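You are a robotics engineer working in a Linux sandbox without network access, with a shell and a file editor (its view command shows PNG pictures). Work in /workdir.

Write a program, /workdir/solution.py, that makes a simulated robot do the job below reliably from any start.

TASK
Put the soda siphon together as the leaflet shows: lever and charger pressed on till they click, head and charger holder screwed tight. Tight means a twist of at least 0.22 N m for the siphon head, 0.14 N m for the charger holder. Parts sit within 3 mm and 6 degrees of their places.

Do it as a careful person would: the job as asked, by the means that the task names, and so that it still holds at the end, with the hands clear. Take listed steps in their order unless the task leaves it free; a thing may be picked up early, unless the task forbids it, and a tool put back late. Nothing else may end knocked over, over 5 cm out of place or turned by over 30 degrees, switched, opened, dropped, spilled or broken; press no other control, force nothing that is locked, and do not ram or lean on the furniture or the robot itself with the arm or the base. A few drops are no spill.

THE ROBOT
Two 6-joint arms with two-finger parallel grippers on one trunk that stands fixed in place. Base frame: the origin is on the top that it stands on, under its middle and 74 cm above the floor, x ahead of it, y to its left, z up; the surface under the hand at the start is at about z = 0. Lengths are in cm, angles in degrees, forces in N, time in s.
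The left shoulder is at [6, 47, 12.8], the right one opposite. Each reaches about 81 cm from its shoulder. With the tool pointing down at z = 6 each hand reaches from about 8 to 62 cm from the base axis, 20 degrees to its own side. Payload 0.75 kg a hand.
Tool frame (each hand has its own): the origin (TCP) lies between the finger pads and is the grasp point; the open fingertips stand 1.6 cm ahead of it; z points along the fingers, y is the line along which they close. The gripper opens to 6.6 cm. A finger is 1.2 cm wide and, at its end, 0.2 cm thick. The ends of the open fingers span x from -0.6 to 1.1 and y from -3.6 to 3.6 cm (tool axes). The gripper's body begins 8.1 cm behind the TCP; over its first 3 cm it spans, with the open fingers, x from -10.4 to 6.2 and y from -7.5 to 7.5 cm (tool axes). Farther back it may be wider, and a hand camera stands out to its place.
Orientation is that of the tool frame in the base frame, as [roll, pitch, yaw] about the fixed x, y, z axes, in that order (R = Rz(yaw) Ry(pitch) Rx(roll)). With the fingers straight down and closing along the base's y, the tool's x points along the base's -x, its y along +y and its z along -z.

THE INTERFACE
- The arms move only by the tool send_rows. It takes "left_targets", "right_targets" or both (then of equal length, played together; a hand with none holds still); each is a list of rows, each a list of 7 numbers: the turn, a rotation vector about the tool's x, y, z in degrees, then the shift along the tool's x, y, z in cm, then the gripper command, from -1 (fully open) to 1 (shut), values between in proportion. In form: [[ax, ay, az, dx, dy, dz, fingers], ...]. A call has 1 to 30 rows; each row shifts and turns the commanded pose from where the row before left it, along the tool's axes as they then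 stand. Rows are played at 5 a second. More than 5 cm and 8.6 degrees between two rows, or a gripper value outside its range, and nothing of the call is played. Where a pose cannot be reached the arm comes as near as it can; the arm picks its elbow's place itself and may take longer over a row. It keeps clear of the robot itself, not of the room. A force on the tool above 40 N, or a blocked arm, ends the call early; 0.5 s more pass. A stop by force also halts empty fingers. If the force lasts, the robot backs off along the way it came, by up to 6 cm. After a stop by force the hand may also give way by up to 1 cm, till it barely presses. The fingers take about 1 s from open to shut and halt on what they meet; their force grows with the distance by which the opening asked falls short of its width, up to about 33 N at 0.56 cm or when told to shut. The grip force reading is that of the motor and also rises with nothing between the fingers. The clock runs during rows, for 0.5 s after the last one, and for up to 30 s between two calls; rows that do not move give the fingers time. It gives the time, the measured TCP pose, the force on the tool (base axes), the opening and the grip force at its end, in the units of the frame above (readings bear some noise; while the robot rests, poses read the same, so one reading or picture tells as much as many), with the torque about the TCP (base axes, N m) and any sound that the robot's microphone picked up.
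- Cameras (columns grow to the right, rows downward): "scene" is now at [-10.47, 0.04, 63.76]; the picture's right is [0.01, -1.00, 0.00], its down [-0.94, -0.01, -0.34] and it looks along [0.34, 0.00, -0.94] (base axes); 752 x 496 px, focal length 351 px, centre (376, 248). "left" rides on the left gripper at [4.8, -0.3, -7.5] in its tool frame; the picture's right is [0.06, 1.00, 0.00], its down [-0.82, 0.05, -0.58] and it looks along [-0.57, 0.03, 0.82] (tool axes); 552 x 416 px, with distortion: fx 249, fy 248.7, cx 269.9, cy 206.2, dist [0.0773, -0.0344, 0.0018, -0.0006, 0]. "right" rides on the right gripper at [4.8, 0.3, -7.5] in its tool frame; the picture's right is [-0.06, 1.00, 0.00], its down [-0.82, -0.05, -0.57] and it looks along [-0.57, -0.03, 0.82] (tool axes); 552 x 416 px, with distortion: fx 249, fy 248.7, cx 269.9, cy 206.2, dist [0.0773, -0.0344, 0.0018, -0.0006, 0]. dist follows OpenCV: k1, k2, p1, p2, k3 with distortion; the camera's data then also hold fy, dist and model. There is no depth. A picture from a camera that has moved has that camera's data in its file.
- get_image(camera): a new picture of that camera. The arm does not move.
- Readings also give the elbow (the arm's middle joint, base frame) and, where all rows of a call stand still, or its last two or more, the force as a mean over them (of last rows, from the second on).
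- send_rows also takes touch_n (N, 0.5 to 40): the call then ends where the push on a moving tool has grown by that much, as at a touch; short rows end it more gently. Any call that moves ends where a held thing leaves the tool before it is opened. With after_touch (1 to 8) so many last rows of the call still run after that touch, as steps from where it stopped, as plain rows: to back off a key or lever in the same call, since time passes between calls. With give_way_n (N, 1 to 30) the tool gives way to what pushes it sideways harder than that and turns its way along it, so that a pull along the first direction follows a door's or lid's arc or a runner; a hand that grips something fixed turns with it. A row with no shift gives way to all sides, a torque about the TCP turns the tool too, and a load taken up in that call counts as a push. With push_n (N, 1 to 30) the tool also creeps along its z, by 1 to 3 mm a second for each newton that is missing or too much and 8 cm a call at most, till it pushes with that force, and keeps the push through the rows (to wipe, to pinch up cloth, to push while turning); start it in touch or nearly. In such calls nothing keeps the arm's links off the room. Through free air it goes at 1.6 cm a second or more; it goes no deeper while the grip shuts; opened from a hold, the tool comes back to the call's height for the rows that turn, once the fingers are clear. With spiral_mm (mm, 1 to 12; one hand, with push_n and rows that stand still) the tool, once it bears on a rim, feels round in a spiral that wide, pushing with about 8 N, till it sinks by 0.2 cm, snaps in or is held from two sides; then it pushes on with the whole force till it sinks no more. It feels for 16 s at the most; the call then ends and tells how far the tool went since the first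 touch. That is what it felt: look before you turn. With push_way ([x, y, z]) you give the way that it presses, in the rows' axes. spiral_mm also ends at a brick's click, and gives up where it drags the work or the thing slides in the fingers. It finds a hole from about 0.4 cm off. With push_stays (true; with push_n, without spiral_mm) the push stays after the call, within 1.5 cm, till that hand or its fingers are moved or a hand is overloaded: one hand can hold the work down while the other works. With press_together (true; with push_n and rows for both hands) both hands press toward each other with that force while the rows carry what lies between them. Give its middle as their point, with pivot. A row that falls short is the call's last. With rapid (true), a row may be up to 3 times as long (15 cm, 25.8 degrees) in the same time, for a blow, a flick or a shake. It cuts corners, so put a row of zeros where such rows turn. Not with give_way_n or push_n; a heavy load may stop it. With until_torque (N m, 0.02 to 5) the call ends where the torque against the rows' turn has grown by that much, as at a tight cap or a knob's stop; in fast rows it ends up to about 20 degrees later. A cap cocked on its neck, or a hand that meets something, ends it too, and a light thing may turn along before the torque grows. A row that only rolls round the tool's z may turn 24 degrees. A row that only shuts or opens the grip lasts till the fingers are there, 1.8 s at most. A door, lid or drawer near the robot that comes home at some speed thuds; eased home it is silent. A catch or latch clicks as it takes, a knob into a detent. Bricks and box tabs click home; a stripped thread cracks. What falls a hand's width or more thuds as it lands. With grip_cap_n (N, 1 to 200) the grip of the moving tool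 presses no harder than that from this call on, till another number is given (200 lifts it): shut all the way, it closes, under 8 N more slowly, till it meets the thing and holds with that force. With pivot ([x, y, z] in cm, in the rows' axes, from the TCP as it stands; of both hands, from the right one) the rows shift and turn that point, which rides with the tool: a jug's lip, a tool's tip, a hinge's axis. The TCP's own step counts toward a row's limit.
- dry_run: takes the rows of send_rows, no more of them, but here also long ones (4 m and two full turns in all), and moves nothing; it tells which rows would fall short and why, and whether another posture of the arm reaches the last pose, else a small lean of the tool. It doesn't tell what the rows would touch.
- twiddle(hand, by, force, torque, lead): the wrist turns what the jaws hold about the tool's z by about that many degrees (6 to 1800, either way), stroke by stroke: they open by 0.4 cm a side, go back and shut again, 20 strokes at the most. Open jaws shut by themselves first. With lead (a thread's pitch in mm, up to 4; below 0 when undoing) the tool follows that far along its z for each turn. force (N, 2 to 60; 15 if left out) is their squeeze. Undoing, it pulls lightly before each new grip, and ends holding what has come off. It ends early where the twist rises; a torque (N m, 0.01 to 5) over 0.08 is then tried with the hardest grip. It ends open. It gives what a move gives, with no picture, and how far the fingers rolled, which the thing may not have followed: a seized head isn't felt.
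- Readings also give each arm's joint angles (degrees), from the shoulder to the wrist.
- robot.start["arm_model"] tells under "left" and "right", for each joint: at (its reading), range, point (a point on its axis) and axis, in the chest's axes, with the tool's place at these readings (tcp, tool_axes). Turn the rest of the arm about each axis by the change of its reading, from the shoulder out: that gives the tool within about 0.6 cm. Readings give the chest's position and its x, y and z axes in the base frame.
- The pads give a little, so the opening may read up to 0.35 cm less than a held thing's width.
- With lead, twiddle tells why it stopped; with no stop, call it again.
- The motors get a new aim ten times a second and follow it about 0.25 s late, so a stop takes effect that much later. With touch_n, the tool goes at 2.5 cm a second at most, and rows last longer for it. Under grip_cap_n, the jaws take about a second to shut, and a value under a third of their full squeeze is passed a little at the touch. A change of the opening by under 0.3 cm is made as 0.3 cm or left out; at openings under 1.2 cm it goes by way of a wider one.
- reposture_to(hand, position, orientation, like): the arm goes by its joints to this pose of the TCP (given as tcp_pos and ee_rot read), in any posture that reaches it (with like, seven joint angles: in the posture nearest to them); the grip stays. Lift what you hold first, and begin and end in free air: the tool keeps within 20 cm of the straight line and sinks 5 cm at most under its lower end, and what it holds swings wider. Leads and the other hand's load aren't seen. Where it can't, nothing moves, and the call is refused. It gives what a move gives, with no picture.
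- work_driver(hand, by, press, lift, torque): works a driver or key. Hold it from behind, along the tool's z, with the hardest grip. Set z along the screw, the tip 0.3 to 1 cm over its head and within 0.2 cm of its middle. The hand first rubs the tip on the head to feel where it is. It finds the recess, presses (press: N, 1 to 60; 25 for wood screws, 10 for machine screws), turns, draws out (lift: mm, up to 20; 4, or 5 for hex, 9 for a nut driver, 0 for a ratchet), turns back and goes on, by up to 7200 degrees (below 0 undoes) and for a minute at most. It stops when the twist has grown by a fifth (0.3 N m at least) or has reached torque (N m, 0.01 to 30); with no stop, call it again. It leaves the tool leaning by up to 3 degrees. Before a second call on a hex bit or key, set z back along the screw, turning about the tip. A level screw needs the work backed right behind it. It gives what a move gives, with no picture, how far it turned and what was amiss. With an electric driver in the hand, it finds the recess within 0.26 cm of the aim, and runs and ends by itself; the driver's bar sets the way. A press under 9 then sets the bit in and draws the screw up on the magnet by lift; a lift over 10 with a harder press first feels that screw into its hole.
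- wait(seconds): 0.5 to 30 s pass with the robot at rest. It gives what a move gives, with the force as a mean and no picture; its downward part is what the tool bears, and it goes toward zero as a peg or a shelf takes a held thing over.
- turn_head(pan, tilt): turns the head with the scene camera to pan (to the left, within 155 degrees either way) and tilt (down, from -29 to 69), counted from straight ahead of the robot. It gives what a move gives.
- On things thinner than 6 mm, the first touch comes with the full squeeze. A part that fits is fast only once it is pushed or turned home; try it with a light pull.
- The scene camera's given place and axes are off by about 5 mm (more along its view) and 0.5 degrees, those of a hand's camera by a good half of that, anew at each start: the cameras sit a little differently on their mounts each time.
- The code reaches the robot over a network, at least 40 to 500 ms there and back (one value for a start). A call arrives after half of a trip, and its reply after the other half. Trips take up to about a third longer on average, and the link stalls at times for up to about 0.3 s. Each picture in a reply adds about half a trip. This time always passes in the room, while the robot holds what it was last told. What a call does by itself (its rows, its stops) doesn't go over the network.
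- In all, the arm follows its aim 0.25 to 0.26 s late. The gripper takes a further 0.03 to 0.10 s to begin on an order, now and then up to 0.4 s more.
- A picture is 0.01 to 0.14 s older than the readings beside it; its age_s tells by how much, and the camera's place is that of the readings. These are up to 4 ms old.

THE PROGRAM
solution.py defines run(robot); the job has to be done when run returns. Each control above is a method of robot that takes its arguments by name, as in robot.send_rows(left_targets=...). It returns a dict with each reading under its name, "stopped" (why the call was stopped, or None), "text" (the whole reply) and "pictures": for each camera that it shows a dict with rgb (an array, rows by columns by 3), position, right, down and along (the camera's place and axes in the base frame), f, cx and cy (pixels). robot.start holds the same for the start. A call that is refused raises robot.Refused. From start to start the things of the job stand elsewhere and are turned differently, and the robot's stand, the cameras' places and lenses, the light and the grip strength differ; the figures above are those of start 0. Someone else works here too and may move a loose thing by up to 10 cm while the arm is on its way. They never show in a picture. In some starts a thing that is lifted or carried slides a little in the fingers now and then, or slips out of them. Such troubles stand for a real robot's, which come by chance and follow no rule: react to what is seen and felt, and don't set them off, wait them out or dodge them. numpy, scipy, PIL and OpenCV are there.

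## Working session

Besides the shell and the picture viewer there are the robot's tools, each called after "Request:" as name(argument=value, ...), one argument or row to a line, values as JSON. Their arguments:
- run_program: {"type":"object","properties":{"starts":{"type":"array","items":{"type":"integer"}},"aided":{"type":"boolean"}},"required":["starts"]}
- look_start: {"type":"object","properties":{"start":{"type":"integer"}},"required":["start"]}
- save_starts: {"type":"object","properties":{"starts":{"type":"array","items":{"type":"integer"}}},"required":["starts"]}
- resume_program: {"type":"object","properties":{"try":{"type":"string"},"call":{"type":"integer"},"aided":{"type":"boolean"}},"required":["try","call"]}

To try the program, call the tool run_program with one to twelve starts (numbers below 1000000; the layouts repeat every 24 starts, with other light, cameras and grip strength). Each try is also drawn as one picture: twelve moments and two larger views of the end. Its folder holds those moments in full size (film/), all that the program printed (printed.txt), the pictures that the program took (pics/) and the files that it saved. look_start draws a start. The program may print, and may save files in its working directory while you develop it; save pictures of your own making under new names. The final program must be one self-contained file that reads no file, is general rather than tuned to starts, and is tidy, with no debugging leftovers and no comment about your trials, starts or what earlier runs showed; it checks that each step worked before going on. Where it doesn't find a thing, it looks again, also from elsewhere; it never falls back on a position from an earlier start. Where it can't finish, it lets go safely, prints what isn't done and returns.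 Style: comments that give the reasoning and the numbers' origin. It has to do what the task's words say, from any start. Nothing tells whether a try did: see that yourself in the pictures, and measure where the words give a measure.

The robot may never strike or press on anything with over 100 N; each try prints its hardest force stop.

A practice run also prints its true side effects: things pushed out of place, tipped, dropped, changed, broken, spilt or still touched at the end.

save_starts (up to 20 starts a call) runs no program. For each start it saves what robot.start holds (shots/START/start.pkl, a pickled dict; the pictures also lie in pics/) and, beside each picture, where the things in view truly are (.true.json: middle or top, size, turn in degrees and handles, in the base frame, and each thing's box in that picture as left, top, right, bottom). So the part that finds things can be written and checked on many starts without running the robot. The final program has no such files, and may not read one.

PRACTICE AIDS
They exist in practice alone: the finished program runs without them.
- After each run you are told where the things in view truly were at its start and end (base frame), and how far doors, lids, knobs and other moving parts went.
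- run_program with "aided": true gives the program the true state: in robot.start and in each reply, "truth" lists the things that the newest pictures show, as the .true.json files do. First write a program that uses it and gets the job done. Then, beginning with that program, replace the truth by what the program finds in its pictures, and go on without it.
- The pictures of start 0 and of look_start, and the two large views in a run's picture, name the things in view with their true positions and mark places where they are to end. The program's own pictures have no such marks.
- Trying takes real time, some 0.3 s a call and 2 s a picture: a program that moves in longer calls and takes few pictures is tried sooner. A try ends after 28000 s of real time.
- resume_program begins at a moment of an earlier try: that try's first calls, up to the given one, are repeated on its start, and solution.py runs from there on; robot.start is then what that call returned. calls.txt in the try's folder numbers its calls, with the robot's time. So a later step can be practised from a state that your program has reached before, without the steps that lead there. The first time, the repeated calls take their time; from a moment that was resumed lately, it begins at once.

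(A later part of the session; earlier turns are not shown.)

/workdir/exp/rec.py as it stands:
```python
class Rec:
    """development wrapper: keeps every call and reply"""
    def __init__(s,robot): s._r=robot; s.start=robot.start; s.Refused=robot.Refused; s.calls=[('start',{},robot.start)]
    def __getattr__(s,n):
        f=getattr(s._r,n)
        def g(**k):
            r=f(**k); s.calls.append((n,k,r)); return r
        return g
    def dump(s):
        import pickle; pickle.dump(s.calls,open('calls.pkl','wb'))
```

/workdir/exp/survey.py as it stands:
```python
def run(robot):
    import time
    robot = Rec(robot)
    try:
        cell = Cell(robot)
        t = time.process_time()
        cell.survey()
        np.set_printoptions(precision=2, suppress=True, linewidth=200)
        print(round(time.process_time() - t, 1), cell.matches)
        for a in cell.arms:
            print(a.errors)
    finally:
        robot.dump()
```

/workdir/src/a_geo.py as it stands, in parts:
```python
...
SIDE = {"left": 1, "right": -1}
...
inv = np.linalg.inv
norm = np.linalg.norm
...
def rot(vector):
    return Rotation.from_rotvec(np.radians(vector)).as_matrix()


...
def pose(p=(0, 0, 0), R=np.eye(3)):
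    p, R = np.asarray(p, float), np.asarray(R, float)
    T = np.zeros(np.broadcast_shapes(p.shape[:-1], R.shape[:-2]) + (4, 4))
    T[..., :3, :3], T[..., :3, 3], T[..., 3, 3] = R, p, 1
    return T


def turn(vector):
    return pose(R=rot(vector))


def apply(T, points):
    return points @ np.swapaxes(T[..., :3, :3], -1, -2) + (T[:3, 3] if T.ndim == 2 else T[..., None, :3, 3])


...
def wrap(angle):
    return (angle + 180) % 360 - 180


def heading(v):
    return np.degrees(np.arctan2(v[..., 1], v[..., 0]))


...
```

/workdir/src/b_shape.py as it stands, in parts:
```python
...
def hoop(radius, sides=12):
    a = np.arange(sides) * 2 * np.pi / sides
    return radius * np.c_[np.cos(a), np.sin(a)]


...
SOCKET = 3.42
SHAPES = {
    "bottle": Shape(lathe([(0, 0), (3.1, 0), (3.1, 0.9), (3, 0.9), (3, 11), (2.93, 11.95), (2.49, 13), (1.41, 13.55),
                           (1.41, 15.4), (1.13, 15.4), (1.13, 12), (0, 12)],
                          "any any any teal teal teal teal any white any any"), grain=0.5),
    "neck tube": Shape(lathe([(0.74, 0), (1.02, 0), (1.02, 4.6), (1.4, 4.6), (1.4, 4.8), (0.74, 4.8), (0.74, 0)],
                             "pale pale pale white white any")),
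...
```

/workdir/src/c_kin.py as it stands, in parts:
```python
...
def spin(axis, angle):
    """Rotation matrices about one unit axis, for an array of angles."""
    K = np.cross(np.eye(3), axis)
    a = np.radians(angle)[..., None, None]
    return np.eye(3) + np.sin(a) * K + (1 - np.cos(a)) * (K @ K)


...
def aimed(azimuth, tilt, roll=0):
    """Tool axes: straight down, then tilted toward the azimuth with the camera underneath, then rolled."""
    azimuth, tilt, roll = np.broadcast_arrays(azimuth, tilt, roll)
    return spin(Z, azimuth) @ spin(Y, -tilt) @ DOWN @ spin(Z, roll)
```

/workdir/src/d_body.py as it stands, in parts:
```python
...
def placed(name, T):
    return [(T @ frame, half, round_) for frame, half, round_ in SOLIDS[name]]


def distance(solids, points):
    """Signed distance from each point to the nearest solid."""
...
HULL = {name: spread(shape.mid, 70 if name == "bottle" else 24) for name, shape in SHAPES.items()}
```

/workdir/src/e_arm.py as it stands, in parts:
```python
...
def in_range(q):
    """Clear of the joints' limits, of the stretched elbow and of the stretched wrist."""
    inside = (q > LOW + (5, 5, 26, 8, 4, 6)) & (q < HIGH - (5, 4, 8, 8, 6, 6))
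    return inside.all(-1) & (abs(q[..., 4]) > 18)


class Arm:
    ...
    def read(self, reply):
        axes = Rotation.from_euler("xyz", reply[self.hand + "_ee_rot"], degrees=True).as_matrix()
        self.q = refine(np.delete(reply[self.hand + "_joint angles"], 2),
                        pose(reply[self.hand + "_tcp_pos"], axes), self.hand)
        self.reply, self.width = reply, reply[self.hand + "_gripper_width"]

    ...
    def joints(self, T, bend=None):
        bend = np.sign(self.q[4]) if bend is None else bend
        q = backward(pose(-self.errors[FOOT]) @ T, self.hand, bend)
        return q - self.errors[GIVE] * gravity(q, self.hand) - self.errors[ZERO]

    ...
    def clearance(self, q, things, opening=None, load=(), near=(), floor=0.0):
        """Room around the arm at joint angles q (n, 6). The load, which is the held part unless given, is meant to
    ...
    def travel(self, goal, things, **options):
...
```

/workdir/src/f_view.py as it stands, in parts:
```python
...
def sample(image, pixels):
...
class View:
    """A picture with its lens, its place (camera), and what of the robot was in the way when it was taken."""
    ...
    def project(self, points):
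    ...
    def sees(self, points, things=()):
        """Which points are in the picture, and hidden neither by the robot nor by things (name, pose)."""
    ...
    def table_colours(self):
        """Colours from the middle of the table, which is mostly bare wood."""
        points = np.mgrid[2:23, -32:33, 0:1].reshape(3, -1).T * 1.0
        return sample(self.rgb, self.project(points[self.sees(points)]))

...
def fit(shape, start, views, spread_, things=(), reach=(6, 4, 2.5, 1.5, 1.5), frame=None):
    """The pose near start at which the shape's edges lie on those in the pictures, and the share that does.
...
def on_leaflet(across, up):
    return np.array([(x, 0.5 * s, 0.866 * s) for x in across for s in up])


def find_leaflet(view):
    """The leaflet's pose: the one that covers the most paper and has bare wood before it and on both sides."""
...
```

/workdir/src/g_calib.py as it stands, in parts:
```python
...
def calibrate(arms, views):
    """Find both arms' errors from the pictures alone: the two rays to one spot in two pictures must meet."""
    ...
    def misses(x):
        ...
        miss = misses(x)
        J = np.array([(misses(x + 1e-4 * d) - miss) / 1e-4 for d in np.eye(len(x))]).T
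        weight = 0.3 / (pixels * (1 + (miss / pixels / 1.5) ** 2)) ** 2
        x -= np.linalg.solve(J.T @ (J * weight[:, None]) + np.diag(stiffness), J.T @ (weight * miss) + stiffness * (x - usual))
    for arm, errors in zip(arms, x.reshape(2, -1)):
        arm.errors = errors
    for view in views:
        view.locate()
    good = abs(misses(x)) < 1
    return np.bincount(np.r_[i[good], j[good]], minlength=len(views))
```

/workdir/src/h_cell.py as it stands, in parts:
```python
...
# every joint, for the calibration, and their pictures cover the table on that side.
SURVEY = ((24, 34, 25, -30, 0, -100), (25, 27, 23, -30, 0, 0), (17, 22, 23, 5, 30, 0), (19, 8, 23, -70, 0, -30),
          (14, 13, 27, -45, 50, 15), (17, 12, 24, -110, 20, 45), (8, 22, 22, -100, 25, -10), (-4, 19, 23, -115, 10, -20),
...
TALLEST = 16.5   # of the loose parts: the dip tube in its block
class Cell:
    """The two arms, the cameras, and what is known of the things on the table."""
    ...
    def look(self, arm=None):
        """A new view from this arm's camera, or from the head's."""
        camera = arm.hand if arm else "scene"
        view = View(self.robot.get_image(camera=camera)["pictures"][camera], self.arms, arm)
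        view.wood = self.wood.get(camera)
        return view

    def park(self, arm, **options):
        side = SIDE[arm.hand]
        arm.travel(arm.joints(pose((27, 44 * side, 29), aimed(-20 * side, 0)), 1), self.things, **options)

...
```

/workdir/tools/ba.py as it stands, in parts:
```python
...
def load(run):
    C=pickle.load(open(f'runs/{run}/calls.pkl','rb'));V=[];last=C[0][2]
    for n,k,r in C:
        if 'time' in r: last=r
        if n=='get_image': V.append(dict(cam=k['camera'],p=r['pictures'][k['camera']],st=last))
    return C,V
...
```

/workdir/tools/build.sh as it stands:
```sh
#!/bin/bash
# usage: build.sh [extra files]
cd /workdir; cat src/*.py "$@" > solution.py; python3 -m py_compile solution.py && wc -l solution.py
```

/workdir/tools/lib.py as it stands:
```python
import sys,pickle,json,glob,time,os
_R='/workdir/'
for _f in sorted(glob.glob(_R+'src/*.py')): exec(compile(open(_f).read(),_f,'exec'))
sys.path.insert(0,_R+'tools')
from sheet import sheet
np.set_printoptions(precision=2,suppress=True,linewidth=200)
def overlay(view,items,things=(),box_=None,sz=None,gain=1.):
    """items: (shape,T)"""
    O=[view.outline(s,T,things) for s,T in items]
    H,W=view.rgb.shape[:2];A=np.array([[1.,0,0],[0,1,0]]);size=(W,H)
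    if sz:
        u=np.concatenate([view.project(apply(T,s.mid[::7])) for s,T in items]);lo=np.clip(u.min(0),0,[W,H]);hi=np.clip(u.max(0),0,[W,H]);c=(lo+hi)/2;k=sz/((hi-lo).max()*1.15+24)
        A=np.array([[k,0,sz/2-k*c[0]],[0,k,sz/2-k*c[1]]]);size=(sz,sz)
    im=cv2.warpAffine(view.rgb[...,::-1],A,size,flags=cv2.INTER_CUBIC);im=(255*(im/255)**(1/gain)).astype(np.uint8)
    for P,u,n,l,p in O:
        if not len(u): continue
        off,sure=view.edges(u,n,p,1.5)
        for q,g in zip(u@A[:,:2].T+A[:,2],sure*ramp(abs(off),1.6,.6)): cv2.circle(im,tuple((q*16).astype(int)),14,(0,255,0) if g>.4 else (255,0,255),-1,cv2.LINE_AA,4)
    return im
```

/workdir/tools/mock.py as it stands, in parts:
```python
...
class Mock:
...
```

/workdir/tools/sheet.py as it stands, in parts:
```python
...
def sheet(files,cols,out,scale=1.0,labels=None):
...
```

Request:
run_program(
  starts=[0,9,18],
  aided=true,
)

```text
start 0: the program ran to its end; ended at 117 s after 48 calls; force stops 0; side effects: none; picture: runs/011_start0/film.png
truly, at the start (base frame, cm): soda siphon bottle middle [13.5, -25.1, 7.7], turned -128.0 degrees; neck tube middle [-3.1, 17.4, 2.4], turned 15.0 degrees; dip tube middle [13.0, 26.0, 8.2], turned -90.0 degrees; gasket middle [11.2, 7.7, 0.4], turned 19.0 degrees; siphon head middle [10.7, -7.2, 2.8], turned 72.0 degrees; siphon lever middle [-9.0, -7.1, 0.9], turned 155.0 degrees; soda charger middle [21.5, 22.4, 0.9], turned -135.0 degrees; charger holder middle [20.2, 6.7, 1.4], turned -153.0 degrees; leaflet middle [38.7, -4.9, 13.3], turned -88.0 degrees; drying block middle [13.0, 26.0, 1.5], turned -90.0 degrees; leaflet middle [60.1, 1.0, 13.3], turned 90.0 degrees
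truly, at the end (base frame, cm): soda siphon bottle middle [13.5, -25.1, 7.7], turned -128.0 degrees; neck tube middle [-3.1, 17.4, 2.4], turned 15.0 degrees; dip tube middle [13.0, 26.0, 8.2], turned -90.0 degrees; gasket middle [11.2, 7.7, 0.4], turned 19.0 degrees; siphon head middle [10.7, -7.2, 2.8], turned 72.0 degrees; siphon lever middle [-9.0, -7.1, 0.9], turned 155.0 degrees; soda charger middle [21.5, 22.4, 0.9], turned -135.0 degrees; charger holder middle [20.2, 6.7, 1.4], turned -153.0 degrees; drying block middle [13.0, 26.0, 1.5], turned -90.0 degrees
4.6 [  6  34 109 212 166  63  70  41  71  24   7  76 130 171 129  43  66  51  96  27]
[-0.03  0.01 -0.32 -0.88  0.36 -0.17 -0.04  0.11 -0.15  0.13 -0.31 -0.01  0.    0.    0.02  0.25 -0.12 -0.   -0.   -0.01 -0.05]
[-0.37 -0.22 -0.24  1.88 -0.97 -1.92  0.06 -0.16 -0.2  -0.12 -0.08  0.    0.    0.01 -0.02 -0.32 -0.16 -0.    0.    0.01  0.05]

start 9: the program ran to its end; ended at 112 s after 48 calls; force stops 0; side effects: none; picture: runs/011_start9/film.png
truly, at the start (base frame, cm): soda siphon bottle middle [19.2, 24.2, 7.7], turned 2.0 degrees; neck tube middle [-13.3, -20.4, 2.4], turned 72.0 degrees; dip tube middle [-0.2, -21.1, 8.2], turned 88.0 degrees; gasket middle [8.4, -22.1, 0.4], turned -16.0 degrees; siphon head middle [8.3, 23.3, 2.8], turned 58.0 degrees; siphon lever middle [-2.6, 31.2, 0.9], turned -48.0 degrees; soda charger middle [1.7, 11.4, 0.9], turned 127.0 degrees; charger holder middle [11.4, -0.5, 1.4], turned 75.0 degrees
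truly, at the end (base frame, cm): soda siphon bottle middle [19.2, 24.2, 7.7], turned 2.0 degrees; neck tube middle [-13.3, -20.4, 2.4], turned 72.0 degrees; dip tube middle [-0.2, -21.1, 8.2], turned 88.0 degrees; gasket middle [8.4, -22.1, 0.4], turned -16.0 degrees; siphon head middle [8.3, 23.3, 2.8], turned 58.0 degrees; siphon lever middle [-2.6, 31.2, 0.9], turned -48.0 degrees; soda charger middle [1.7, 11.4, 0.9], turned 127.0 degrees; charger holder middle [11.4, -0.5, 1.4], turned 75.0 degrees
5.6 [ 79 254 200 218 247 110 142  80 132  46 155 173 220 229 197 107 112  51  71  65]
[-0.88 -0.32  0.15  2.52 -0.48 -1.27  0.09 -0.11  0.07  0.05  0.    0.02  0.   -0.   -0.01 -0.33 -0.33  0.    0.02  0.08 -0.13]
[ 0.62  0.05 -0.06 -1.41 -0.5   1.72  0.07 -0.11 -0.24 -0.29  0.12  0.02  0.    0.01 -0.02  0.1   0.28 -0.   -0.02 -0.08  0.13]

start 18: the program ran to its end; ended at 116 s after 48 calls; force stops 0; side effects: none; picture: runs/011_start18/film.png
truly, at the start (base frame, cm): soda siphon bottle middle [14.8, 28.3, 7.7], turned -180.0 degrees; neck tube middle [12.2, 1.2, 2.4], turned -33.0 degrees; dip tube middle [0.7, 17.8, 8.2], turned -63.0 degrees; gasket middle [-5.0, -11.8, 0.4], turned -75.0 degrees; siphon head middle [1.0, -23.5, 2.8], turned 51.0 degrees; soda charger middle [9.9, -9.7, 0.9], turned 138.0 degrees; charger holder middle [-15.7, -16.7, 1.4], turned 158.0 degrees; drying block middle [0.7, 17.8, 1.5], turned -63.0 degrees
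truly, at the end (base frame, cm): soda siphon bottle middle [14.8, 28.3, 7.7], turned -180.0 degrees; neck tube middle [12.2, 1.2, 2.4], turned -33.0 degrees; dip tube middle [0.7, 17.8, 8.2], turned -63.0 degrees; gasket middle [-5.0, -11.8, 0.4], turned -75.0 degrees; siphon head middle [1.0, -23.5, 2.8], turned 51.0 degrees; siphon lever middle [-8.9, 1.0, 0.9], turned -145.0 degrees; soda charger middle [9.9, -9.7, 0.9], turned 138.0 degrees; charger holder middle [-15.7, -16.7, 1.4], turned 158.0 degrees; leaflet middle [27.5, -8.8, 13.3], turned -90.0 degrees
4.5 [  1   7  18  99  78  64  29  27  49  30   1  33  77 122  87  58 102  25  59  22]
[-0.42 -0.51  0.29 -0.39  1.19 -0.77  0.46 -0.09 -0.44  0.14 -0.25  0.01  0.   -0.01  0.02 -0.18  0.18 -0.   -0.    0.02 -0.03]
[-0.71 -0.25 -0.2   3.31  0.13 -1.46 -0.41  0.37  0.36 -0.22  0.28 -0.04  0.    0.   -0.04 -0.2  -0.06 -0.    0.   -0.02  0.03]
```

```bash
cd /workdir; cat > tools/replay.py <<'E'
"""replays a recorded run: hands the recorded replies to the program's own calls"""
from lib import *
class Replay:
    class Refused(Exception): pass
    def __init__(s,path): s.calls=pickle.load(open(path,'rb'));s.start=s.calls[0][2];s.i=1
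    def __getattr__(s,n):
        def g(**k):
            c=s.calls[s.i];assert c[0]==n,(s.i,c[0],n);s.i+=1;return c[2]
        return g
def load_views(path):
    """arms and views of a recorded run, uncalibrated; each view gets .truth and .call"""
    r=Replay(path);c=Cell(r);V=[]
    for i,(n,k,rep) in enumerate(r.calls[1:],1):
        if 'left_tcp_pos' in rep:
            for a in c.arms:a.read(rep)
        if n=='get_image':
            cam=k['camera'];arm={'left':c.arms[0],'right':c.arms[1]}.get(cam)
            v=View(rep['pictures'][cam],c.arms,arm);v.truth=rep.get('truth');v.call=i;v.cam=cam;V.append(v)
    for cam in('scene','left','right'):
        own=[v for v in V if v.cam==cam][:10]
        if own:
            c.wood[cam]=np.median(np.concatenate([v.table_colours() for v in own]),0)
            for v in V:
                if v.cam==cam:v.wood=c.wood[cam]
    return c,V
E
cat > /tmp/t.py <<'E'
import sys;sys.path.insert(0,'/workdir/tools')
from replay import *
c,V=load_views('runs/011_start18/calls.pkl')
print(V[3].truth)
sheet([cv2.resize(v.rgb[...,::-1],(552,416)) for v in V[1:]],5,'view/s.png',0.7,[str(i) for i in range(21)])
E
python3 /tmp/t.py; cat tools/sheet.py
```

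```text
[{'name': 'soda siphon bottle', 'centre': [14.8, 28.3, 7.7], 'size': [6.3, 6.3, 15.4], 'yaw': -180.0, 'tilt': 0, 'foot_top_z': [0.0, 15.4]}, {'name': 'neck tube', 'centre': [12.2, 1.2, 2.4], 'size': [2.8, 2.6, 4.8], 'yaw': -33.0, 'tilt': 0, 'foot_top_z': [0.0, 4.8]}, {'name': 'dip tube', 'centre': [0.7, 17.8, 8.2], 'size': [2.8, 2.8, 15.3], 'yaw': -63.0, 'tilt': 0, 'foot_top_z': [0.6, 15.9]}, {'name': 'gasket', 'centre': [-5.0, -11.8, 0.4], 'size': [2.8, 2.6, 0.8], 'yaw': -75.0, 'tilt': 0, 'foot_top_z': [0.0, 0.8]}, {'name': 'siphon head', 'centre': [1.0, -23.5, 2.8], 'size': [6.6, 7.9, 5.5], 'yaw': 51.0, 'tilt': 0, 'foot_top_z': [0.0, 5.5]}, {'name': 'soda charger', 'centre': [9.9, -9.7, 0.9], 'size': [1.8, 1.8, 6.5], 'yaw': 138.0, 'tilt': 90, 'foot_top_z': [0.0, 1.8]}, {'name': 'charger holder', 'centre': [-15.7, -16.7, 1.4], 'size': [2.7, 2.7, 7.0], 'yaw': 158.0, 'tilt': 90, 'foot_top_z': [0.0, 2.7]}, {'name': 'drying block', 'centre': [0.7, 17.8, 1.5], 'size': [19.0, 7.0, 3.0], 'yaw': -63.0, 'tilt': 0, 'foot_top_z': [0.0, 3.0]}, {'name': 'leaflet', 'centre': [27.5, -8.8, 13.3], 'size': [42.0, 19.3, 26.5], 'yaw': -90.0, 'tilt': 0, 'foot_top_z': [0.0, 26.5]}, {'name': 'leaflet', 'centre': [50.1, 1.0, 13.3], 'size': [42.0, 19.3, 26.5], 'yaw': 90.0, 'tilt': 0, 'foot_top_z': [0.0, 26.5]}]
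import cv2,sys,numpy as np
def sheet(files,cols,out,scale=1.0,labels=None):
    ims=[cv2.imread(f) if isinstance(f,str) else f for f in files]
    ims=[cv2.resize(i,None,fx=scale,fy=scale,interpolation=cv2.INTER_AREA if scale<1 else cv2.INTER_CUBIC) for i in ims]
    h=max(i.shape[0] for i in ims); w=max(i.shape[1] for i in ims)
    rows=(len(ims)+cols-1)//cols
    S=np.zeros((rows*h,cols*w,3),np.uint8)
    for k,i in enumerate(ims):
        r,c=divmod(k,cols); S[r*h:r*h+i.shape[0],c*w:c*w+i.shape[1]]=i
        if labels: 
            cv2.putText(S,str(labels[k]),(c*w+4,r*h+16),0,0.5,(0,0,0),3);cv2.putText(S,str(labels[k]),(c*w+4,r*h+16),0,0.5,(0,255,255),1)
    cv2.imwrite(out,S)
if __name__=='__main__':
    out=sys.argv[1];cols=int(sys.argv[2]);sc=float(sys.argv[3]);f=sys.argv[4:]
    sheet(f,cols,out,sc,[x.split('/')[-1][:-4] if len(set(y.split('/')[-1] for y in f))>1 else x.split('/')[1] for x in f])
```

View /workdir/view/s.png

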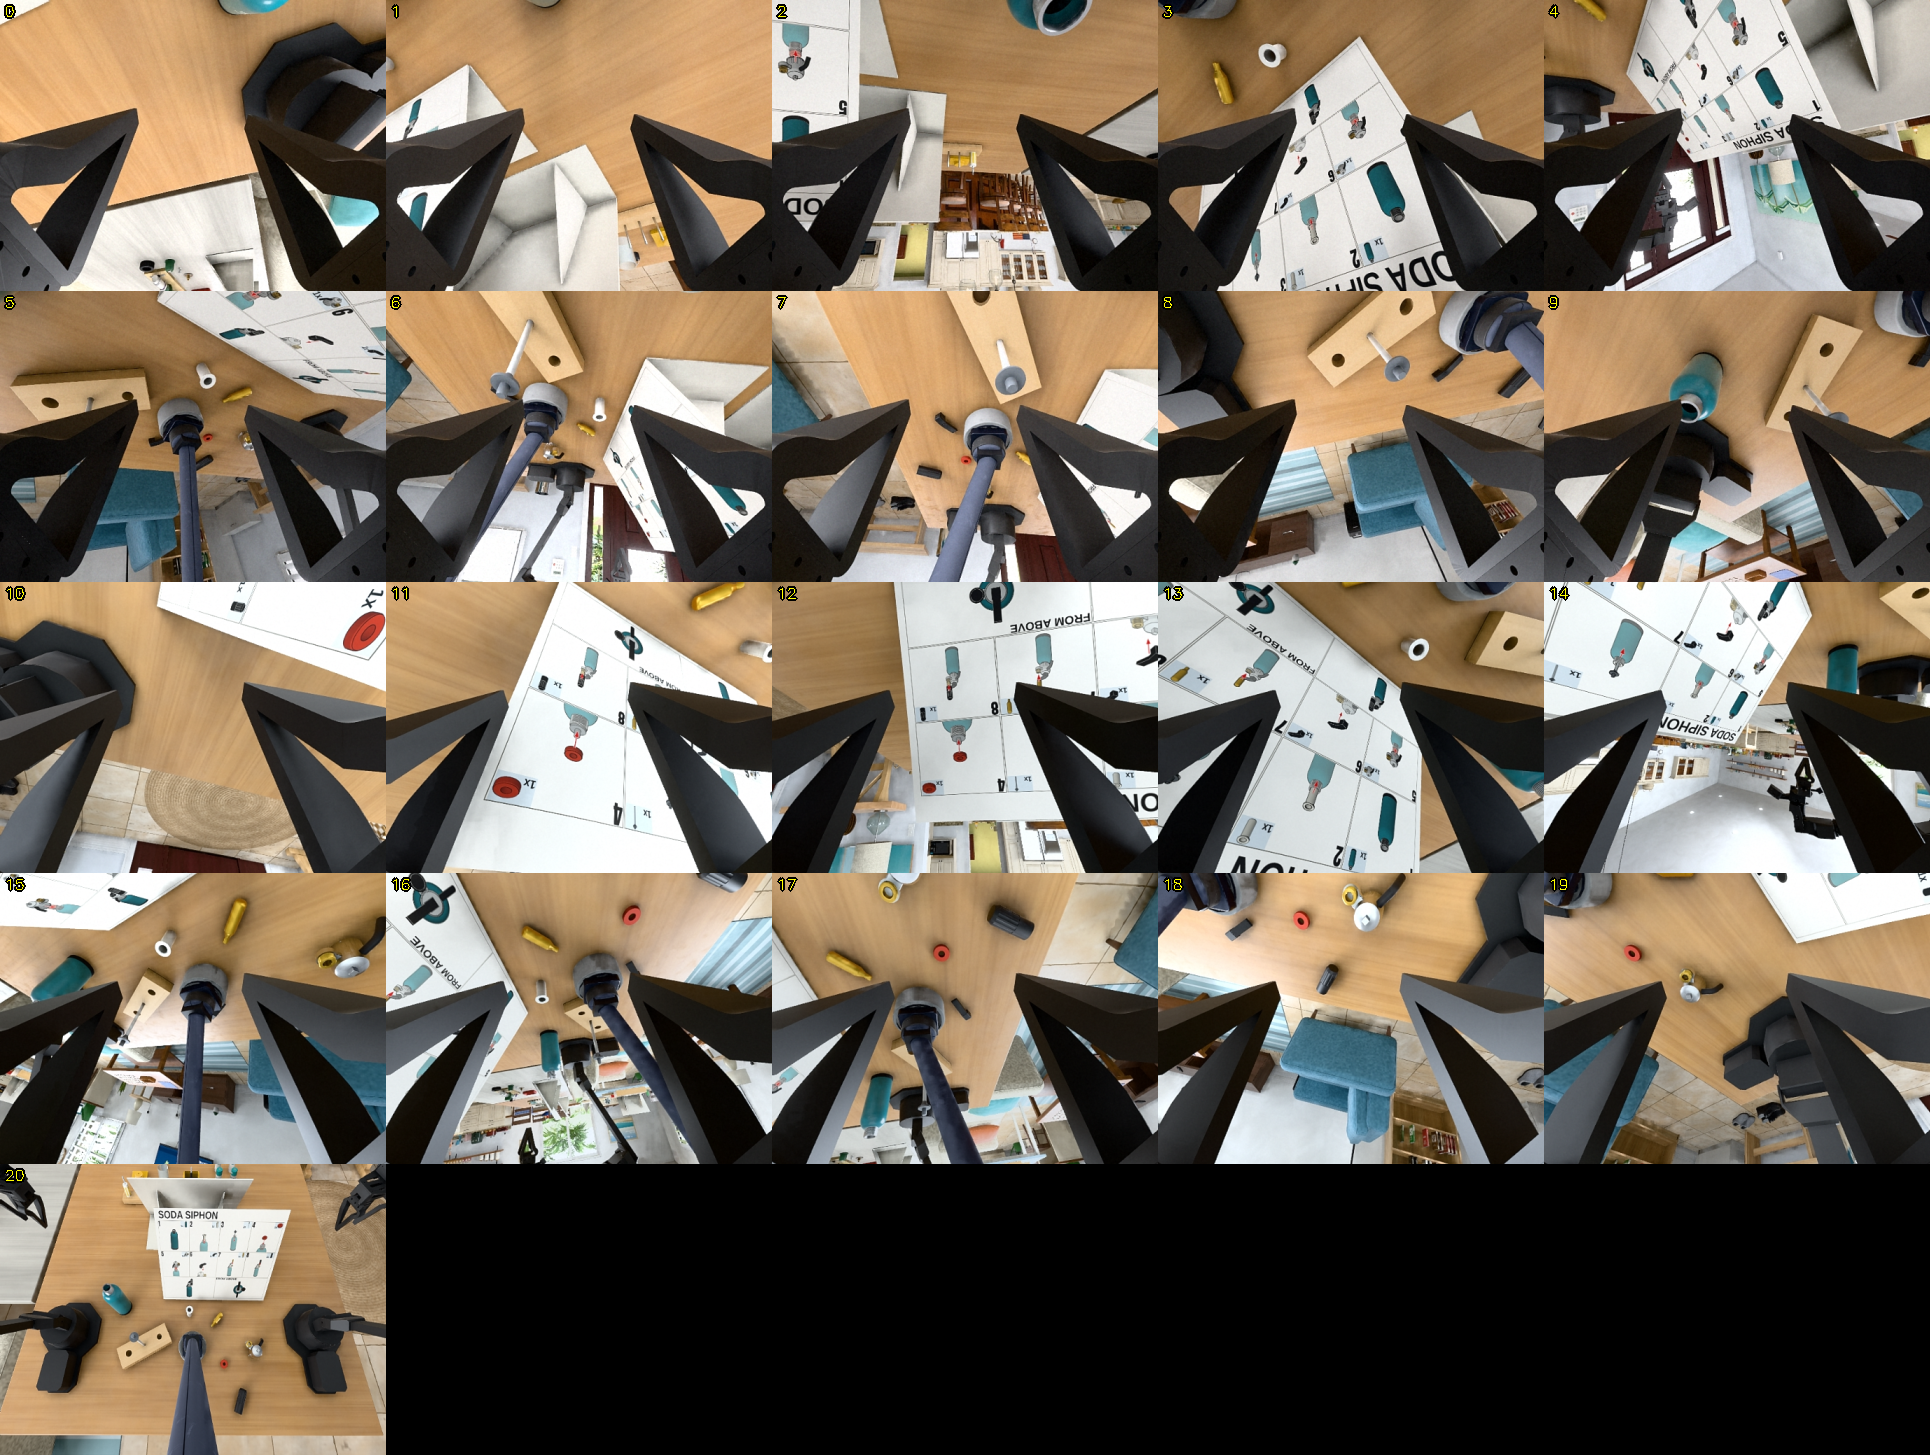

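```bash
cd /workdir; cat > src/f_zfind.py <<'E'


# ---------------------------------------------------------------- finding parts

def ring(radius, z, x=0.0):
    return [(x + a, b, z) for a, b in hoop(radius, 4)]


def rod(a, b, count=4):
    return list(np.linspace(a, b, count))


# Points of each part that show the same paint from whichever side it is seen.
MARKS = {
    "bottle": {"teal": ring(1.5, 3) + ring(1.5, 7) + ring(2, 12)},
    "block": {"birch": [(x, y, 3) for x in (-8.5, -3, 3, 8.5) for y in (-2.6, 2.6)]},
    "dip tube": {"grey": ring(0.8, 13.9), "pale": rod((0, 0, 5), (0, 0, 11))},
    "head": {"gold": ring(0.75, 4.6, SOCKET), "white": ring(1, 4.5), "black": [(0, -3, 3.45), (0, -4.2, 3.3), (0, -5, 2.1)]},
    "holder": {"black": ring(0.8, 0.8) + ring(0.8, 3.5) + ring(0.8, 6.2)},
    "charger": {"gold": rod((0, 0, 0.4), (0, 0, 1.5), 2) + ring(0.5, 3) + ring(0.5, 5.8)},
    "lever": {"black": ring(0.5, 0.8) + rod((0.4, 1.5, 1.35), (0.4, 4.8, 0.4), 3) + rod((-0.4, 1.5, 1.35), (-0.4, 4.8, 0.4), 3)},
    "neck tube": {"white": ring(1.1, 4.8), "pale": ring(0.6, 0.8) + ring(0.6, 2.5)},
    "gasket": {"red": ring(1, 0.6)},
}
ROUND = ("bottle", "neck tube", "dip tube", "gasket", "charger", "holder")


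def resting(name, *turned):
    """The part's pose when it lies on the table, so turned, with its middle over the origin."""
    R = rot(turned or (0, 0, 0))
    return pose(-(R @ SHAPES[name].centre) * (1, 1, 0) - (SHAPES[name].quads @ R[2]).min() * Z, R)


# How each part may lie: first as it is laid out, then as it may end up after a fall.
RESTS = {name: [resting(name)] for name in MARKS}
RESTS["dip tube"] = [pose(0.6 * Z), resting("dip tube", 0, 85.8, 0)]
RESTS["neck tube"] += [resting("neck tube", 0, 85.3, 0), resting("neck tube", 0, 180, 0)]
RESTS["charger"] = [resting("charger", 0, 90, 0)]
RESTS["holder"] = [resting("holder", 0, 90, 0), resting("holder"), resting("holder", 0, 180, 0)]


def search(name, rest, views, things):
    """Likely poses of the part on the table: where the views agree on its paint, then where on all its marks."""
    marks = {paint: apply(rest, np.array(points, float)) for paint, points in MARKS[name].items()}
    paint, points = next(iter(marks.items()))
    anchor = points.mean(0)
    grid = np.mgrid[-30:46:0.6, -54:54:0.6, 0:1].transpose(1, 2, 3, 0)[:, :, 0] + anchor[2] * Z
    flat, votes, count = grid.reshape(-1, 3), 0, 0.3
    for view in views:
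        key = round(anchor[2])
        if key not in view.maps:
            view.maps[key] = view.sees(flat)
        votes, count = votes + view.maps[key] * sample(view.paint(paint), view.project(flat)), count + view.maps[key]
    taken = distance([s for thing in things.items() if thing[0] != "block" for s in placed(*thing)], flat) < 0.3
    votes = cv2.GaussianBlur((votes / count * ~taken).reshape(grid.shape[:2]), (0, 0), 1 + 2 * (name == "block"))
    peaks = np.argwhere((votes == cv2.dilate(votes, np.ones((7, 7)))) & (votes > 0.1))
    turns = np.arange(0, 360, 360 if name in ROUND and abs(rest[2, 2]) > 0.9 else 10)
    span = 3 if name == "block" else 1.5
    shifts = np.mgrid[-1:1:11j, -1:1:11j, 0:1].reshape(3, -1).T * span
    found = []
    for peak in peaks[np.argsort(-votes[tuple(peaks.T)])][:6]:
        spot = grid[tuple(peak)]
        T = pose((spot + shifts)[:, None], spin(Z, turns * 1.0)) @ pose(-anchor)
        near = [view for view in views if view.sees(spot[None])[0]]
        merit = sum(sample(view.paint(paint), view.project(apply(T, points))).mean(-1)
                    for view in near for paint, points in marks.items()) / (len(near) + 0.3) / len(marks)
        if near:
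            # The marks hardly tell a part's two ends apart, so the best of the opposite turns is tried too.
            first = merit.max(0).argmax()
            for turns_ in {first, np.where(abs(wrap(turns - turns[first])) > 120, merit.max(0), -1).argmax()}:
                found.append((merit[:, turns_].max(), T[merit[:, turns_].argmax(), turns_] @ rest))
    return [T for merit, T in sorted(found, key=lambda pair: -pair[0])[:5] if merit > 0.2]


def on_table(name, T, views, things, shift=0.5, reach=(6, 4, 2.5, 1.5, 1.5)):
    """Fit a part that lies on the table."""
    middle = apply(T, SHAPES[name].centre)
    spins = name not in ROUND or abs(T[2, 2]) < 0.9
    views = sorted((view for view in views if view.sees(apply(T, HULL[name])).mean() > 0.3),
                   key=lambda view: norm(view.eye - middle))[:8]
    others = [thing for thing in things.items() if thing[0] != name]
    return fit(SHAPES[name], T, views, (shift, shift, 0.15, 0.2, 0.2, 8 if spins else 0.01), others, reach, pose(middle))


def find(name, views, things):
    best = None, 0.0
    for rest in RESTS[name]:
        for T in search(name, rest, views, things):
            best = max(best, on_table(name, T, views, things), key=lambda pair: pair[1])
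        if best[1] > 0.45:
            break
    return best
E
cat > tools/t_find.py <<'E'
import sys;sys.path.insert(0,'/workdir/tools')
from replay import *
NAMES={'soda siphon bottle':'bottle','siphon head':'head','siphon lever':'lever','soda charger':'charger','charger holder':'holder','drying block':'block'}
def truth(V):
    out={}
    for v in V:
        for o in v.truth or []: out.setdefault(NAMES.get(o['name'],o['name']),o)
    return out
def yaw_of(name,T):
    return heading(T[:3,2]) if abs(T[2,2])<.5 else heading(T[:3,0])
if __name__=='__main__':
  for d in sys.argv[1:]:
    c,V=load_views(d+'/calls.pkl');tr=truth(V)
    m=calibrate(c.arms,V[1:-1]);things={'leaflet':find_leaflet(V[0])[0]}
    print(d)
    for name in MARKS:
        t=time.time();T,sh=find(name,V[1:],things)
        if T is None: print(name,'none');continue
        things[name]=T;o=tr[name]
        print('  ',name.ljust(10),apply(T,SHAPES[name].centre)-o['centre'],round(wrap(yaw_of(name,T)-o['yaw']),1),round(sh,2),round(time.time()-t,1))
    pickle.dump(things,open(d+'/things.pkl','wb'))
E
python3 tools/t_find.py runs/011_start*
```

```text
runs/011_start0
   bottle     [0.35 0.25 0.23] 128.0 0.42 0.7
   block      [ 0.04 -0.02 -0.  ] -179.5 0.74 0.8
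   dip tube   [-43.55 -19.56  -7.19] 57.9 0.09 1.7
   head       [0.23 0.15 0.02] 0.5 0.77 0.9
   holder     [-28.92  35.26   2.23] -27.0 0.23 1.6
   charger    [ 0.12  0.09 -0.25] 179.6 0.59 0.4
   lever      [ 0.29  0.01 -0.07] 0.4 0.68 0.5
   neck tube  [-25.38  34.22  -1.19] -84.1 0.13 1.9
   gasket     [0.23 0.1  0.07] -19.0 0.88 0.2
runs/011_start18
   bottle     [-0.47 -0.06  0.18] 180.0 0.45 0.8
   block      [-0.42  0.01 -0.1 ] -179.2 0.87 1.0
   dip tube   [-25.84  20.02  -7.26] 157.8 0.15 1.5
   head       [-0.09  0.23 -0.09] 0.7 0.84 1.1
   holder     [ 25.43 -21.34   2.16] -158.0 0.17 1.6
   charger    [-0.16  0.17  0.03] -179.3 0.85 0.5
   lever      [ -6.22 -17.69  -0.28] -145.5 0.25 0.3
   neck tube  [-38.47  36.88  -0.02] -147.0 0.11 1.7
   gasket     [-0.12  0.13 -0.04] 75.0 0.79 0.2
runs/011_start9
   bottle     [ 0.17  0.09 -0.05] -2.0 0.5 1.0
   block      [ 0.12 -0.18 -0.03] 0.3 0.81 1.0
   dip tube   [44.89  1.99  0.15] -88.0 0.07 1.7
   head       [ 0.26  0.04 -0.23] 0.5 0.69 0.8
   holder     [-12.51 -41.15   2.1 ] -75.0 0.23 1.3
   charger    [ 0.31 -0.11 -0.13] 179.2 0.86 0.4
   lever      [ 0.26 -0.14 -0.22] 0.3 0.56 0.4
   neck tube  [-1.26  7.24 -1.28] 108.1 0.23 1.8
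   gasket     [ 0.1  -0.11  0.07] 16.0 0.71 0.2
```

```bash
cd /workdir; cat >> tools/t_find.py <<'E'
def true_pose(name,o):
    R=rot(o['yaw']*Z);T=pose(R=R)@RESTS[name][0]
    if name=='charger': T=turn(180*Z)@T
    return pose((np.array(o['centre'])-apply(T,SHAPES[name].centre))*(1,1,0))@T
E
cat > /tmp/t.py <<'E'
import sys;sys.path.insert(0,'/workdir/tools')
from t_find import *
c,V=load_views('runs/011_start0/calls.pkl');tr=truth(V)
m=calibrate(c.arms,V[1:-1]);things={'leaflet':find_leaflet(V[0])[0]}
ims=[]
for name in('dip tube','holder','neck tube','bottle'):
    T=true_pose(name,tr[name]);print(name,[ (apply(t,SHAPES[name].centre).round(1)) for t in search(name,RESTS[name][0],V[1:],things)],tr[name]['centre'])
    T,sh=on_table(name,T,V[1:],things);print(sh,apply(T,SHAPES[name].centre))
    vs=sorted([v for v in V[1:] if v.sees(apply(T,HULL[name])).mean()>.3],key=lambda v:norm(v.eye-T[:3,3]))
    ims+=[overlay(v,[(SHAPES[name],T)],sz=260) for v in (vs*3)[:6]]
sheet(ims,6,'view/s.png')
E
python3 /tmp/t.py
```

```text
dip tube [array([-27.3, -13.8,   8.2]), array([-21.3,  -5.4,   8.2]), array([-0.6,  1.2,  8.2]), array([-26.7, -19.2,   8.2]), array([-26.1,  23.7,   8.2])] [13.0, 26.0, 8.2]
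0.42166619027045465 [13.   26.12  7.87]
holder [array([ 5.1, 40.2,  1.3]), array([ 5.1, 40.2,  1.3]), array([  5.7, -40.8,   1.3]), array([  5.7, -40.8,   1.3]), array([-7.5, 42.3,  1.3])] [20.2, 6.7, 1.4]
0.6929444027121917 [20.25  6.78  1.43]
neck tube [array([30.9, -1.2,  2.4]), array([30.9,  2.1,  2.4]), array([30.9,  9. ,  2.4]), array([ 31.5, -18.9,   2.4]), array([-18. ,  36.6,   2.4])] [-3.1, 17.4, 2.4]
0.7658077097115035 [-2.98 17.26  2.46]
bottle [array([ 13.8, -25.5,   7.7]), array([ 14.4, -27.3,   7.7]), array([-31.5, -21.3,   7.7]), array([-31.5, -15.3,   7.7]), array([-31.5,  15.3,   7.7])] [13.5, -25.1, 7.7]
0.5318559098322839 [ 13.86 -24.78   8.02]
```

View /workdir/view/s.png

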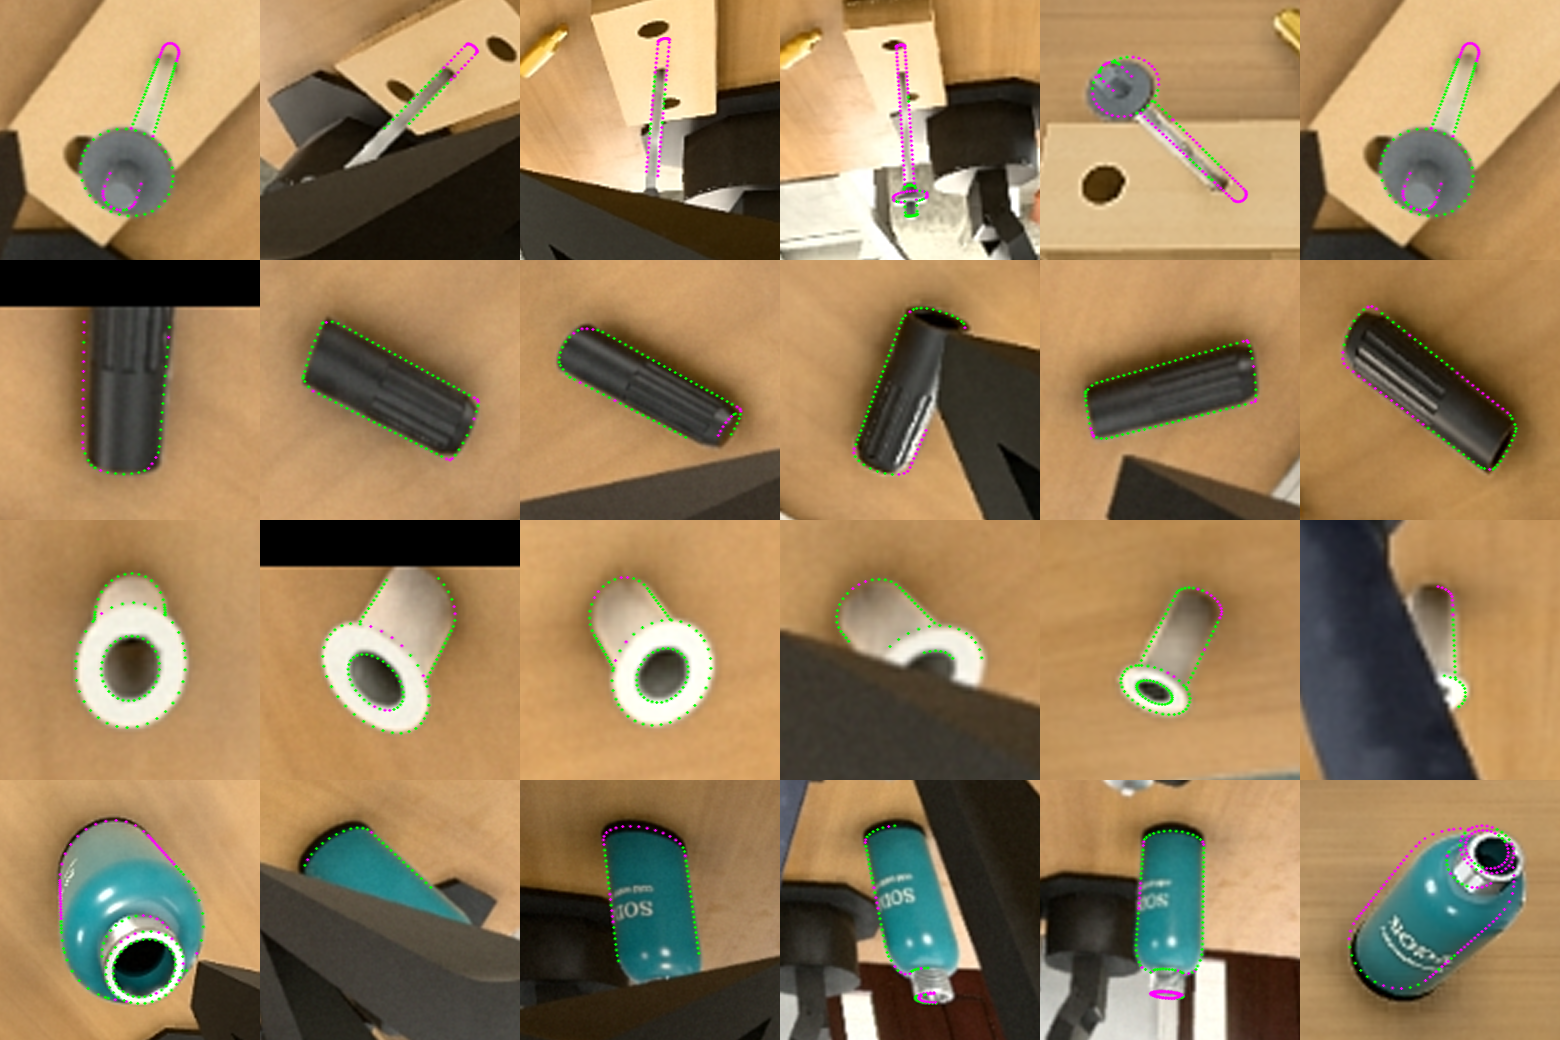

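```bash
cd /workdir; cat > /tmp/t.py <<'E'
import sys;sys.path.insert(0,'/workdir/tools')
from t_find import *
import inspect,lib
src=open('src/g_calib.py').read().replace("    good = abs(misses(x)) < 1\n","    good = abs(misses(x)) < 1\n    global DBG;DBG=(i,j,misses(x),J,weight,stiffness)\n")
exec(src)
for d in sys.argv[1:]:
    c,V=load_views(d+'/calls.pkl');tr=truth(V)
    m=calibrate(c.arms,V[1:-1]);i,j,r,J,w,st=DBG
    print(d,len(r),[(abs(r)<t).mean().round(2) for t in(.25,.5,1,2,4,8)])
    C=inv(J.T@(J*w[:,None])+np.diag(st));print(np.sqrt(np.diag(C)).reshape(2,-1))
    P=[(a,b,((i==a)&(j==b)&(abs(r)<6))) for a in range(20) for b in range(a)]
    print([(a,b,int(k.sum()),round(float(np.median(r[k])),1),round(float(np.median(abs(r[k]-np.median(r[k])))),1)) for a,b,k in P if k.sum()>14])
E
python3 /tmp/t.py runs/011_start*
```

```text
runs/011_start0 2513 [np.float64(0.19), np.float64(0.27), np.float64(0.32), np.float64(0.36), np.float64(0.38), np.float64(0.41)]
[[0.27 0.22 0.44 0.05 0.11 0.31 0.02 0.03 0.1  0.05 0.06 0.3  0.01 0.02 0.12 0.27 0.37 0.01 0.3  0.23 0.24]
 [0.27 0.21 0.45 0.04 0.13 0.31 0.03 0.03 0.1  0.04 0.06 0.3  0.01 0.02 0.12 0.23 0.33 0.01 0.3  0.23 0.24]]
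[(3, 2, 32, -0.1, 0.1), (4, 3, 67, -0.0, 0.1), (7, 6, 20, -0.4, 0.4), (8, 5, 15, -0.4, 0.4), (9, 8, 17, 0.1, 1.4), (11, 3, 15, -0.1, 0.2), (12, 2, 25, -0.1, 0.1), (12, 3, 30, 0.0, 0.2), (12, 4, 18, 0.0, 0.5), (12, 11, 33, -0.1, 0.2), (13, 2, 26, 0.0, 0.1), (13, 3, 40, 0.0, 0.1), (13, 4, 23, 0.0, 0.2), (13, 12, 31, 0.0, 0.2), (14, 2, 16, 0.1, 0.2), (14, 3, 22, -0.0, 0.1), (14, 4, 33, -0.1, 0.4), (14, 13, 37, 0.0, 0.1), (16, 14, 21, 0.0, 0.3), (18, 5, 26, 0.1, 0.1), (18, 8, 26, -0.2, 0.1), (18, 17, 17, -0.0, 0.5)]
runs/011_start18 2123 [np.float64(0.14), np.float64(0.2), np.float64(0.23), np.float64(0.26), np.float64(0.29), np.float64(0.32)]
[[0.28 0.28 0.53 0.06 0.17 0.32 0.05 0.05 0.14 0.08 0.1  0.3  0.01 0.03 0.14 0.36 0.44 0.01 0.3  0.24 0.25]
 [0.27 0.26 0.53 0.05 0.14 0.31 0.04 0.05 0.13 0.06 0.09 0.3  0.01 0.02 0.13 0.31 0.43 0.01 0.3  0.24 0.25]]
[(4, 3, 32, -0.1, 0.1), (5, 4, 15, -0.1, 0.2), (9, 8, 15, -0.7, 1.1), (12, 11, 21, -0.1, 0.3), (13, 3, 31, -0.1, 0.2), (13, 12, 25, 0.0, 0.2), (14, 3, 18, -0.0, 0.2), (14, 4, 18, 0.0, 0.1), (14, 13, 30, 0.0, 0.2), (15, 13, 16, 0.1, 0.3), (16, 12, 28, -0.0, 0.2), (16, 13, 25, -0.3, 0.2), (18, 5, 16, 0.3, 0.3), (18, 8, 21, -0.0, 0.2)]
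runs/011_start9 3810 [np.float64(0.21), np.float64(0.31), np.float64(0.38), np.float64(0.41), np.float64(0.44), np.float64(0.46)]
[[0.26 0.18 0.47 0.04 0.09 0.31 0.03 0.04 0.07 0.04 0.05 0.3  0.01 0.02 0.13 0.15 0.28 0.01 0.3  0.24 0.23]
 [0.26 0.21 0.48 0.04 0.1  0.31 0.03 0.04 0.07 0.04 0.05 0.3  0.01 0.02 0.13 0.16 0.3  0.01 0.3  0.24 0.23]]
[(2, 1, 49, 0.0, 0.2), (3, 1, 61, -0.0, 0.1), (4, 1, 55, -0.0, 0.3), (4, 3, 75, 0.0, 0.3), (6, 4, 31, -0.1, 0.2), (7, 6, 28, -0.1, 0.2), (8, 6, 24, 0.4, 0.3), (8, 7, 30, 0.1, 0.2), (10, 3, 22, -0.2, 0.2), (10, 4, 29, 0.0, 0.2), (10, 5, 23, 0.2, 0.1), (11, 1, 38, 0.0, 0.1), (11, 2, 24, -0.1, 0.2), (11, 3, 18, -0.1, 0.3), (12, 1, 27, 0.0, 0.3), (12, 2, 40, -0.0, 0.3), (12, 3, 36, 0.0, 0.2), (12, 4, 46, -0.0, 0.1), (12, 10, 38, -0.3, 0.2), (12, 11, 15, 0.1, 0.2), (13, 0, 20, 0.4, 0.3), (13, 1, 24, -0.0, 0.2), (13, 2, 33, -0.0, 0.2), (13, 3, 19, 0.1, 0.2), (13, 11, 46, 0.1, 0.2), (13, 12, 22, 0.0, 0.6), (14, 0, 32, -0.0, 0.4), (14, 2, 34, -0.0, 0.1), (14, 4, 20, -0.1, 0.1), (14, 11, 19, -0.2, 0.2), (14, 13, 52, -0.0, 0.2), (15, 5, 19, 0.1, 0.2), (15, 8, 43, -0.0, 0.2), (16, 14, 34, -0.1, 0.3), (17, 16, 23, 0.0, 0.5), (18, 6, 15, 0.1, 0.1), (18, 16, 17, 0.0, 0.4), (19, 5, 16, -0.1, 0.1), (19, 10, 19, -0.3, 0.2), (19, 12, 15, 0.0, 0.1)]
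```

```bash
cd /workdir; cat > /tmp/t.py <<'E'
import sys;sys.path.insert(0,'/workdir/tools')
from t_find import *
from mock import Mock
S=((22,30,24,175,0,0),(22,26,24,-90,0,0),(12,28,24,0,0,0),(8,24,25,-15,35,0),(19,9,23,-40,0,0),(17,9,23,60,0,0),(16,13,26,-60,45,180),(15,15,24,-110,30,-60),
(9,20,24,-135,0,0),(0,24,25,-110,40,120),(-6,20,23,-90,0,0),(-6,24,23,0,0,0))
P=[]
for s in range(24):
    P+=[o['centre'] for o in json.load(open(f'shots/{s}/pics/000_scene.true.json'))['things'] if o['name']!='leaflet']
P=np.array(P);print(P.min(0),P.max(0))
for s in(0,9,18):
    m=Mock(pickle.load(open(f'shots/{s}/start.pkl','rb')));c=Cell(m)
    scene=c.look();scene.wood=np.median(scene.table_colours(),0);c.things['leaflet'],sh=find_leaflet(scene)
    n=0
    for arm in c.arms[::-1]:
        side=SIDE[arm.hand]
        for x,y,z,az,tilt,roll in S:
            q=arm.joints(pose((x, side * y, z), aimed(side * az, tilt, side * roll)), 1);cl=arm.clearance(q[None],c.things,floor=TALLEST)[0]
            if in_range(q) and cl>2:
                arm.travel(q,c.things,floor=TALLEST);v=c.look(arm);k=v.sees(P);n=n+k
                if s==0 and side==1: print(q.round(),cl.round(1),k.sum(),v.sees(apply(c.things['leaflet'],on_leaflet(np.linspace(-20,20,10),np.linspace(0,30,10)))).sum())
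            else: print(s,side,'skip',(x,y,z,az,tilt,roll),q.round(),cl)
        c.park(arm,floor=TALLEST)
    print(np.bincount(n),P[n<3].tolist(),m.t)
E
python3 /tmp/t.py
```

```text
[-15.7 -35.2   0.4] [32.3 44.5  8.2]
[  47.  -24.  111.    0.   93. -138.] 3.5 97 0
[ 53. -18. 106.   0.  92. -37.] 5.2 167 55
[ 72. -30. 116.  -0.  94.  72.] 4.6 80 3
[114. -26. 118. -35.  94.  99.] 4.3 86 51
[71.  8. 79. -0. 93. 31.] 4.9 69 61
[ 74.   7.  81.  -0.  92. 134.] 3.7 96 14
[  82.  -26.  121.  -22.   45. -148.] 6.8 169 33
[ 61. -19. 113.  24.  68.   6.] 4.4 112 65
[ 84. -17. 105.   0.  91. -51.] 5.1 77 7
[  98.  -49.  133.    9.   57. -134.] 5.3 31 0
[114. -12. 103.  -0.  89.  24.] 4.9 95 1
[118. -19. 109.  -0.  90. 118.] 4.3 95 17
[ 0  0  0  0  3  4 11  5 16 27 37 34 23 26 12 11] [] 180.00000000000003
[ 0  0  0  0  3  4 11  9 14 28 34 34 23 24 16  9] [] 180.00000000000003
[ 0  0  0  0  2  5 11  6 14 28 34 35 23 27 12 12] [] 180.00000000000003
```

```bash
cd /workdir; python3 - <<'E'
s=open('src/h_cell.py').read()
a=s.index("SURVEY = ");b=s.index("TALLEST")
s=s[:a]+"""SURVEY = ((17, 9, 23, 60, 0, 0), (-6, 24, 23, 0, 0, 0), (8, 24, 25, -15, 35, 0), (12, 28, 24, 0, 0, 0),
          (19, 9, 23, -40, 0, 0), (15, 15, 24, -110, 30, -60), (-6, 20, 23, -90, 0, 0), (9, 20, 24, -135, 0, 0),
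          (0, 24, 25, -110, 40, 120), (16, 13, 26, -60, 45, 180), (22, 30, 24, 175, 0, 0), (22, 26, 24, -90, 0, 0))
"""+s[b:]
open('src/h_cell.py','w').write(s)
E
sed -i 's/print(round(time.process_time() - t, 1), cell.matches)/print(cell.matches.sum())/; /for a in cell.arms/,+1d' exp/survey.py; cat exp/survey.py; tools/build.sh exp/rec.py exp/survey.py
```

```text
def run(robot):
    import time
    robot = Rec(robot)
    try:
        cell = Cell(robot)
        t = time.process_time()
        cell.survey()
        np.set_printoptions(precision=2, suppress=True, linewidth=200)
        print(cell.matches.sum())
    finally:
        robot.dump()
1036 solution.py
```

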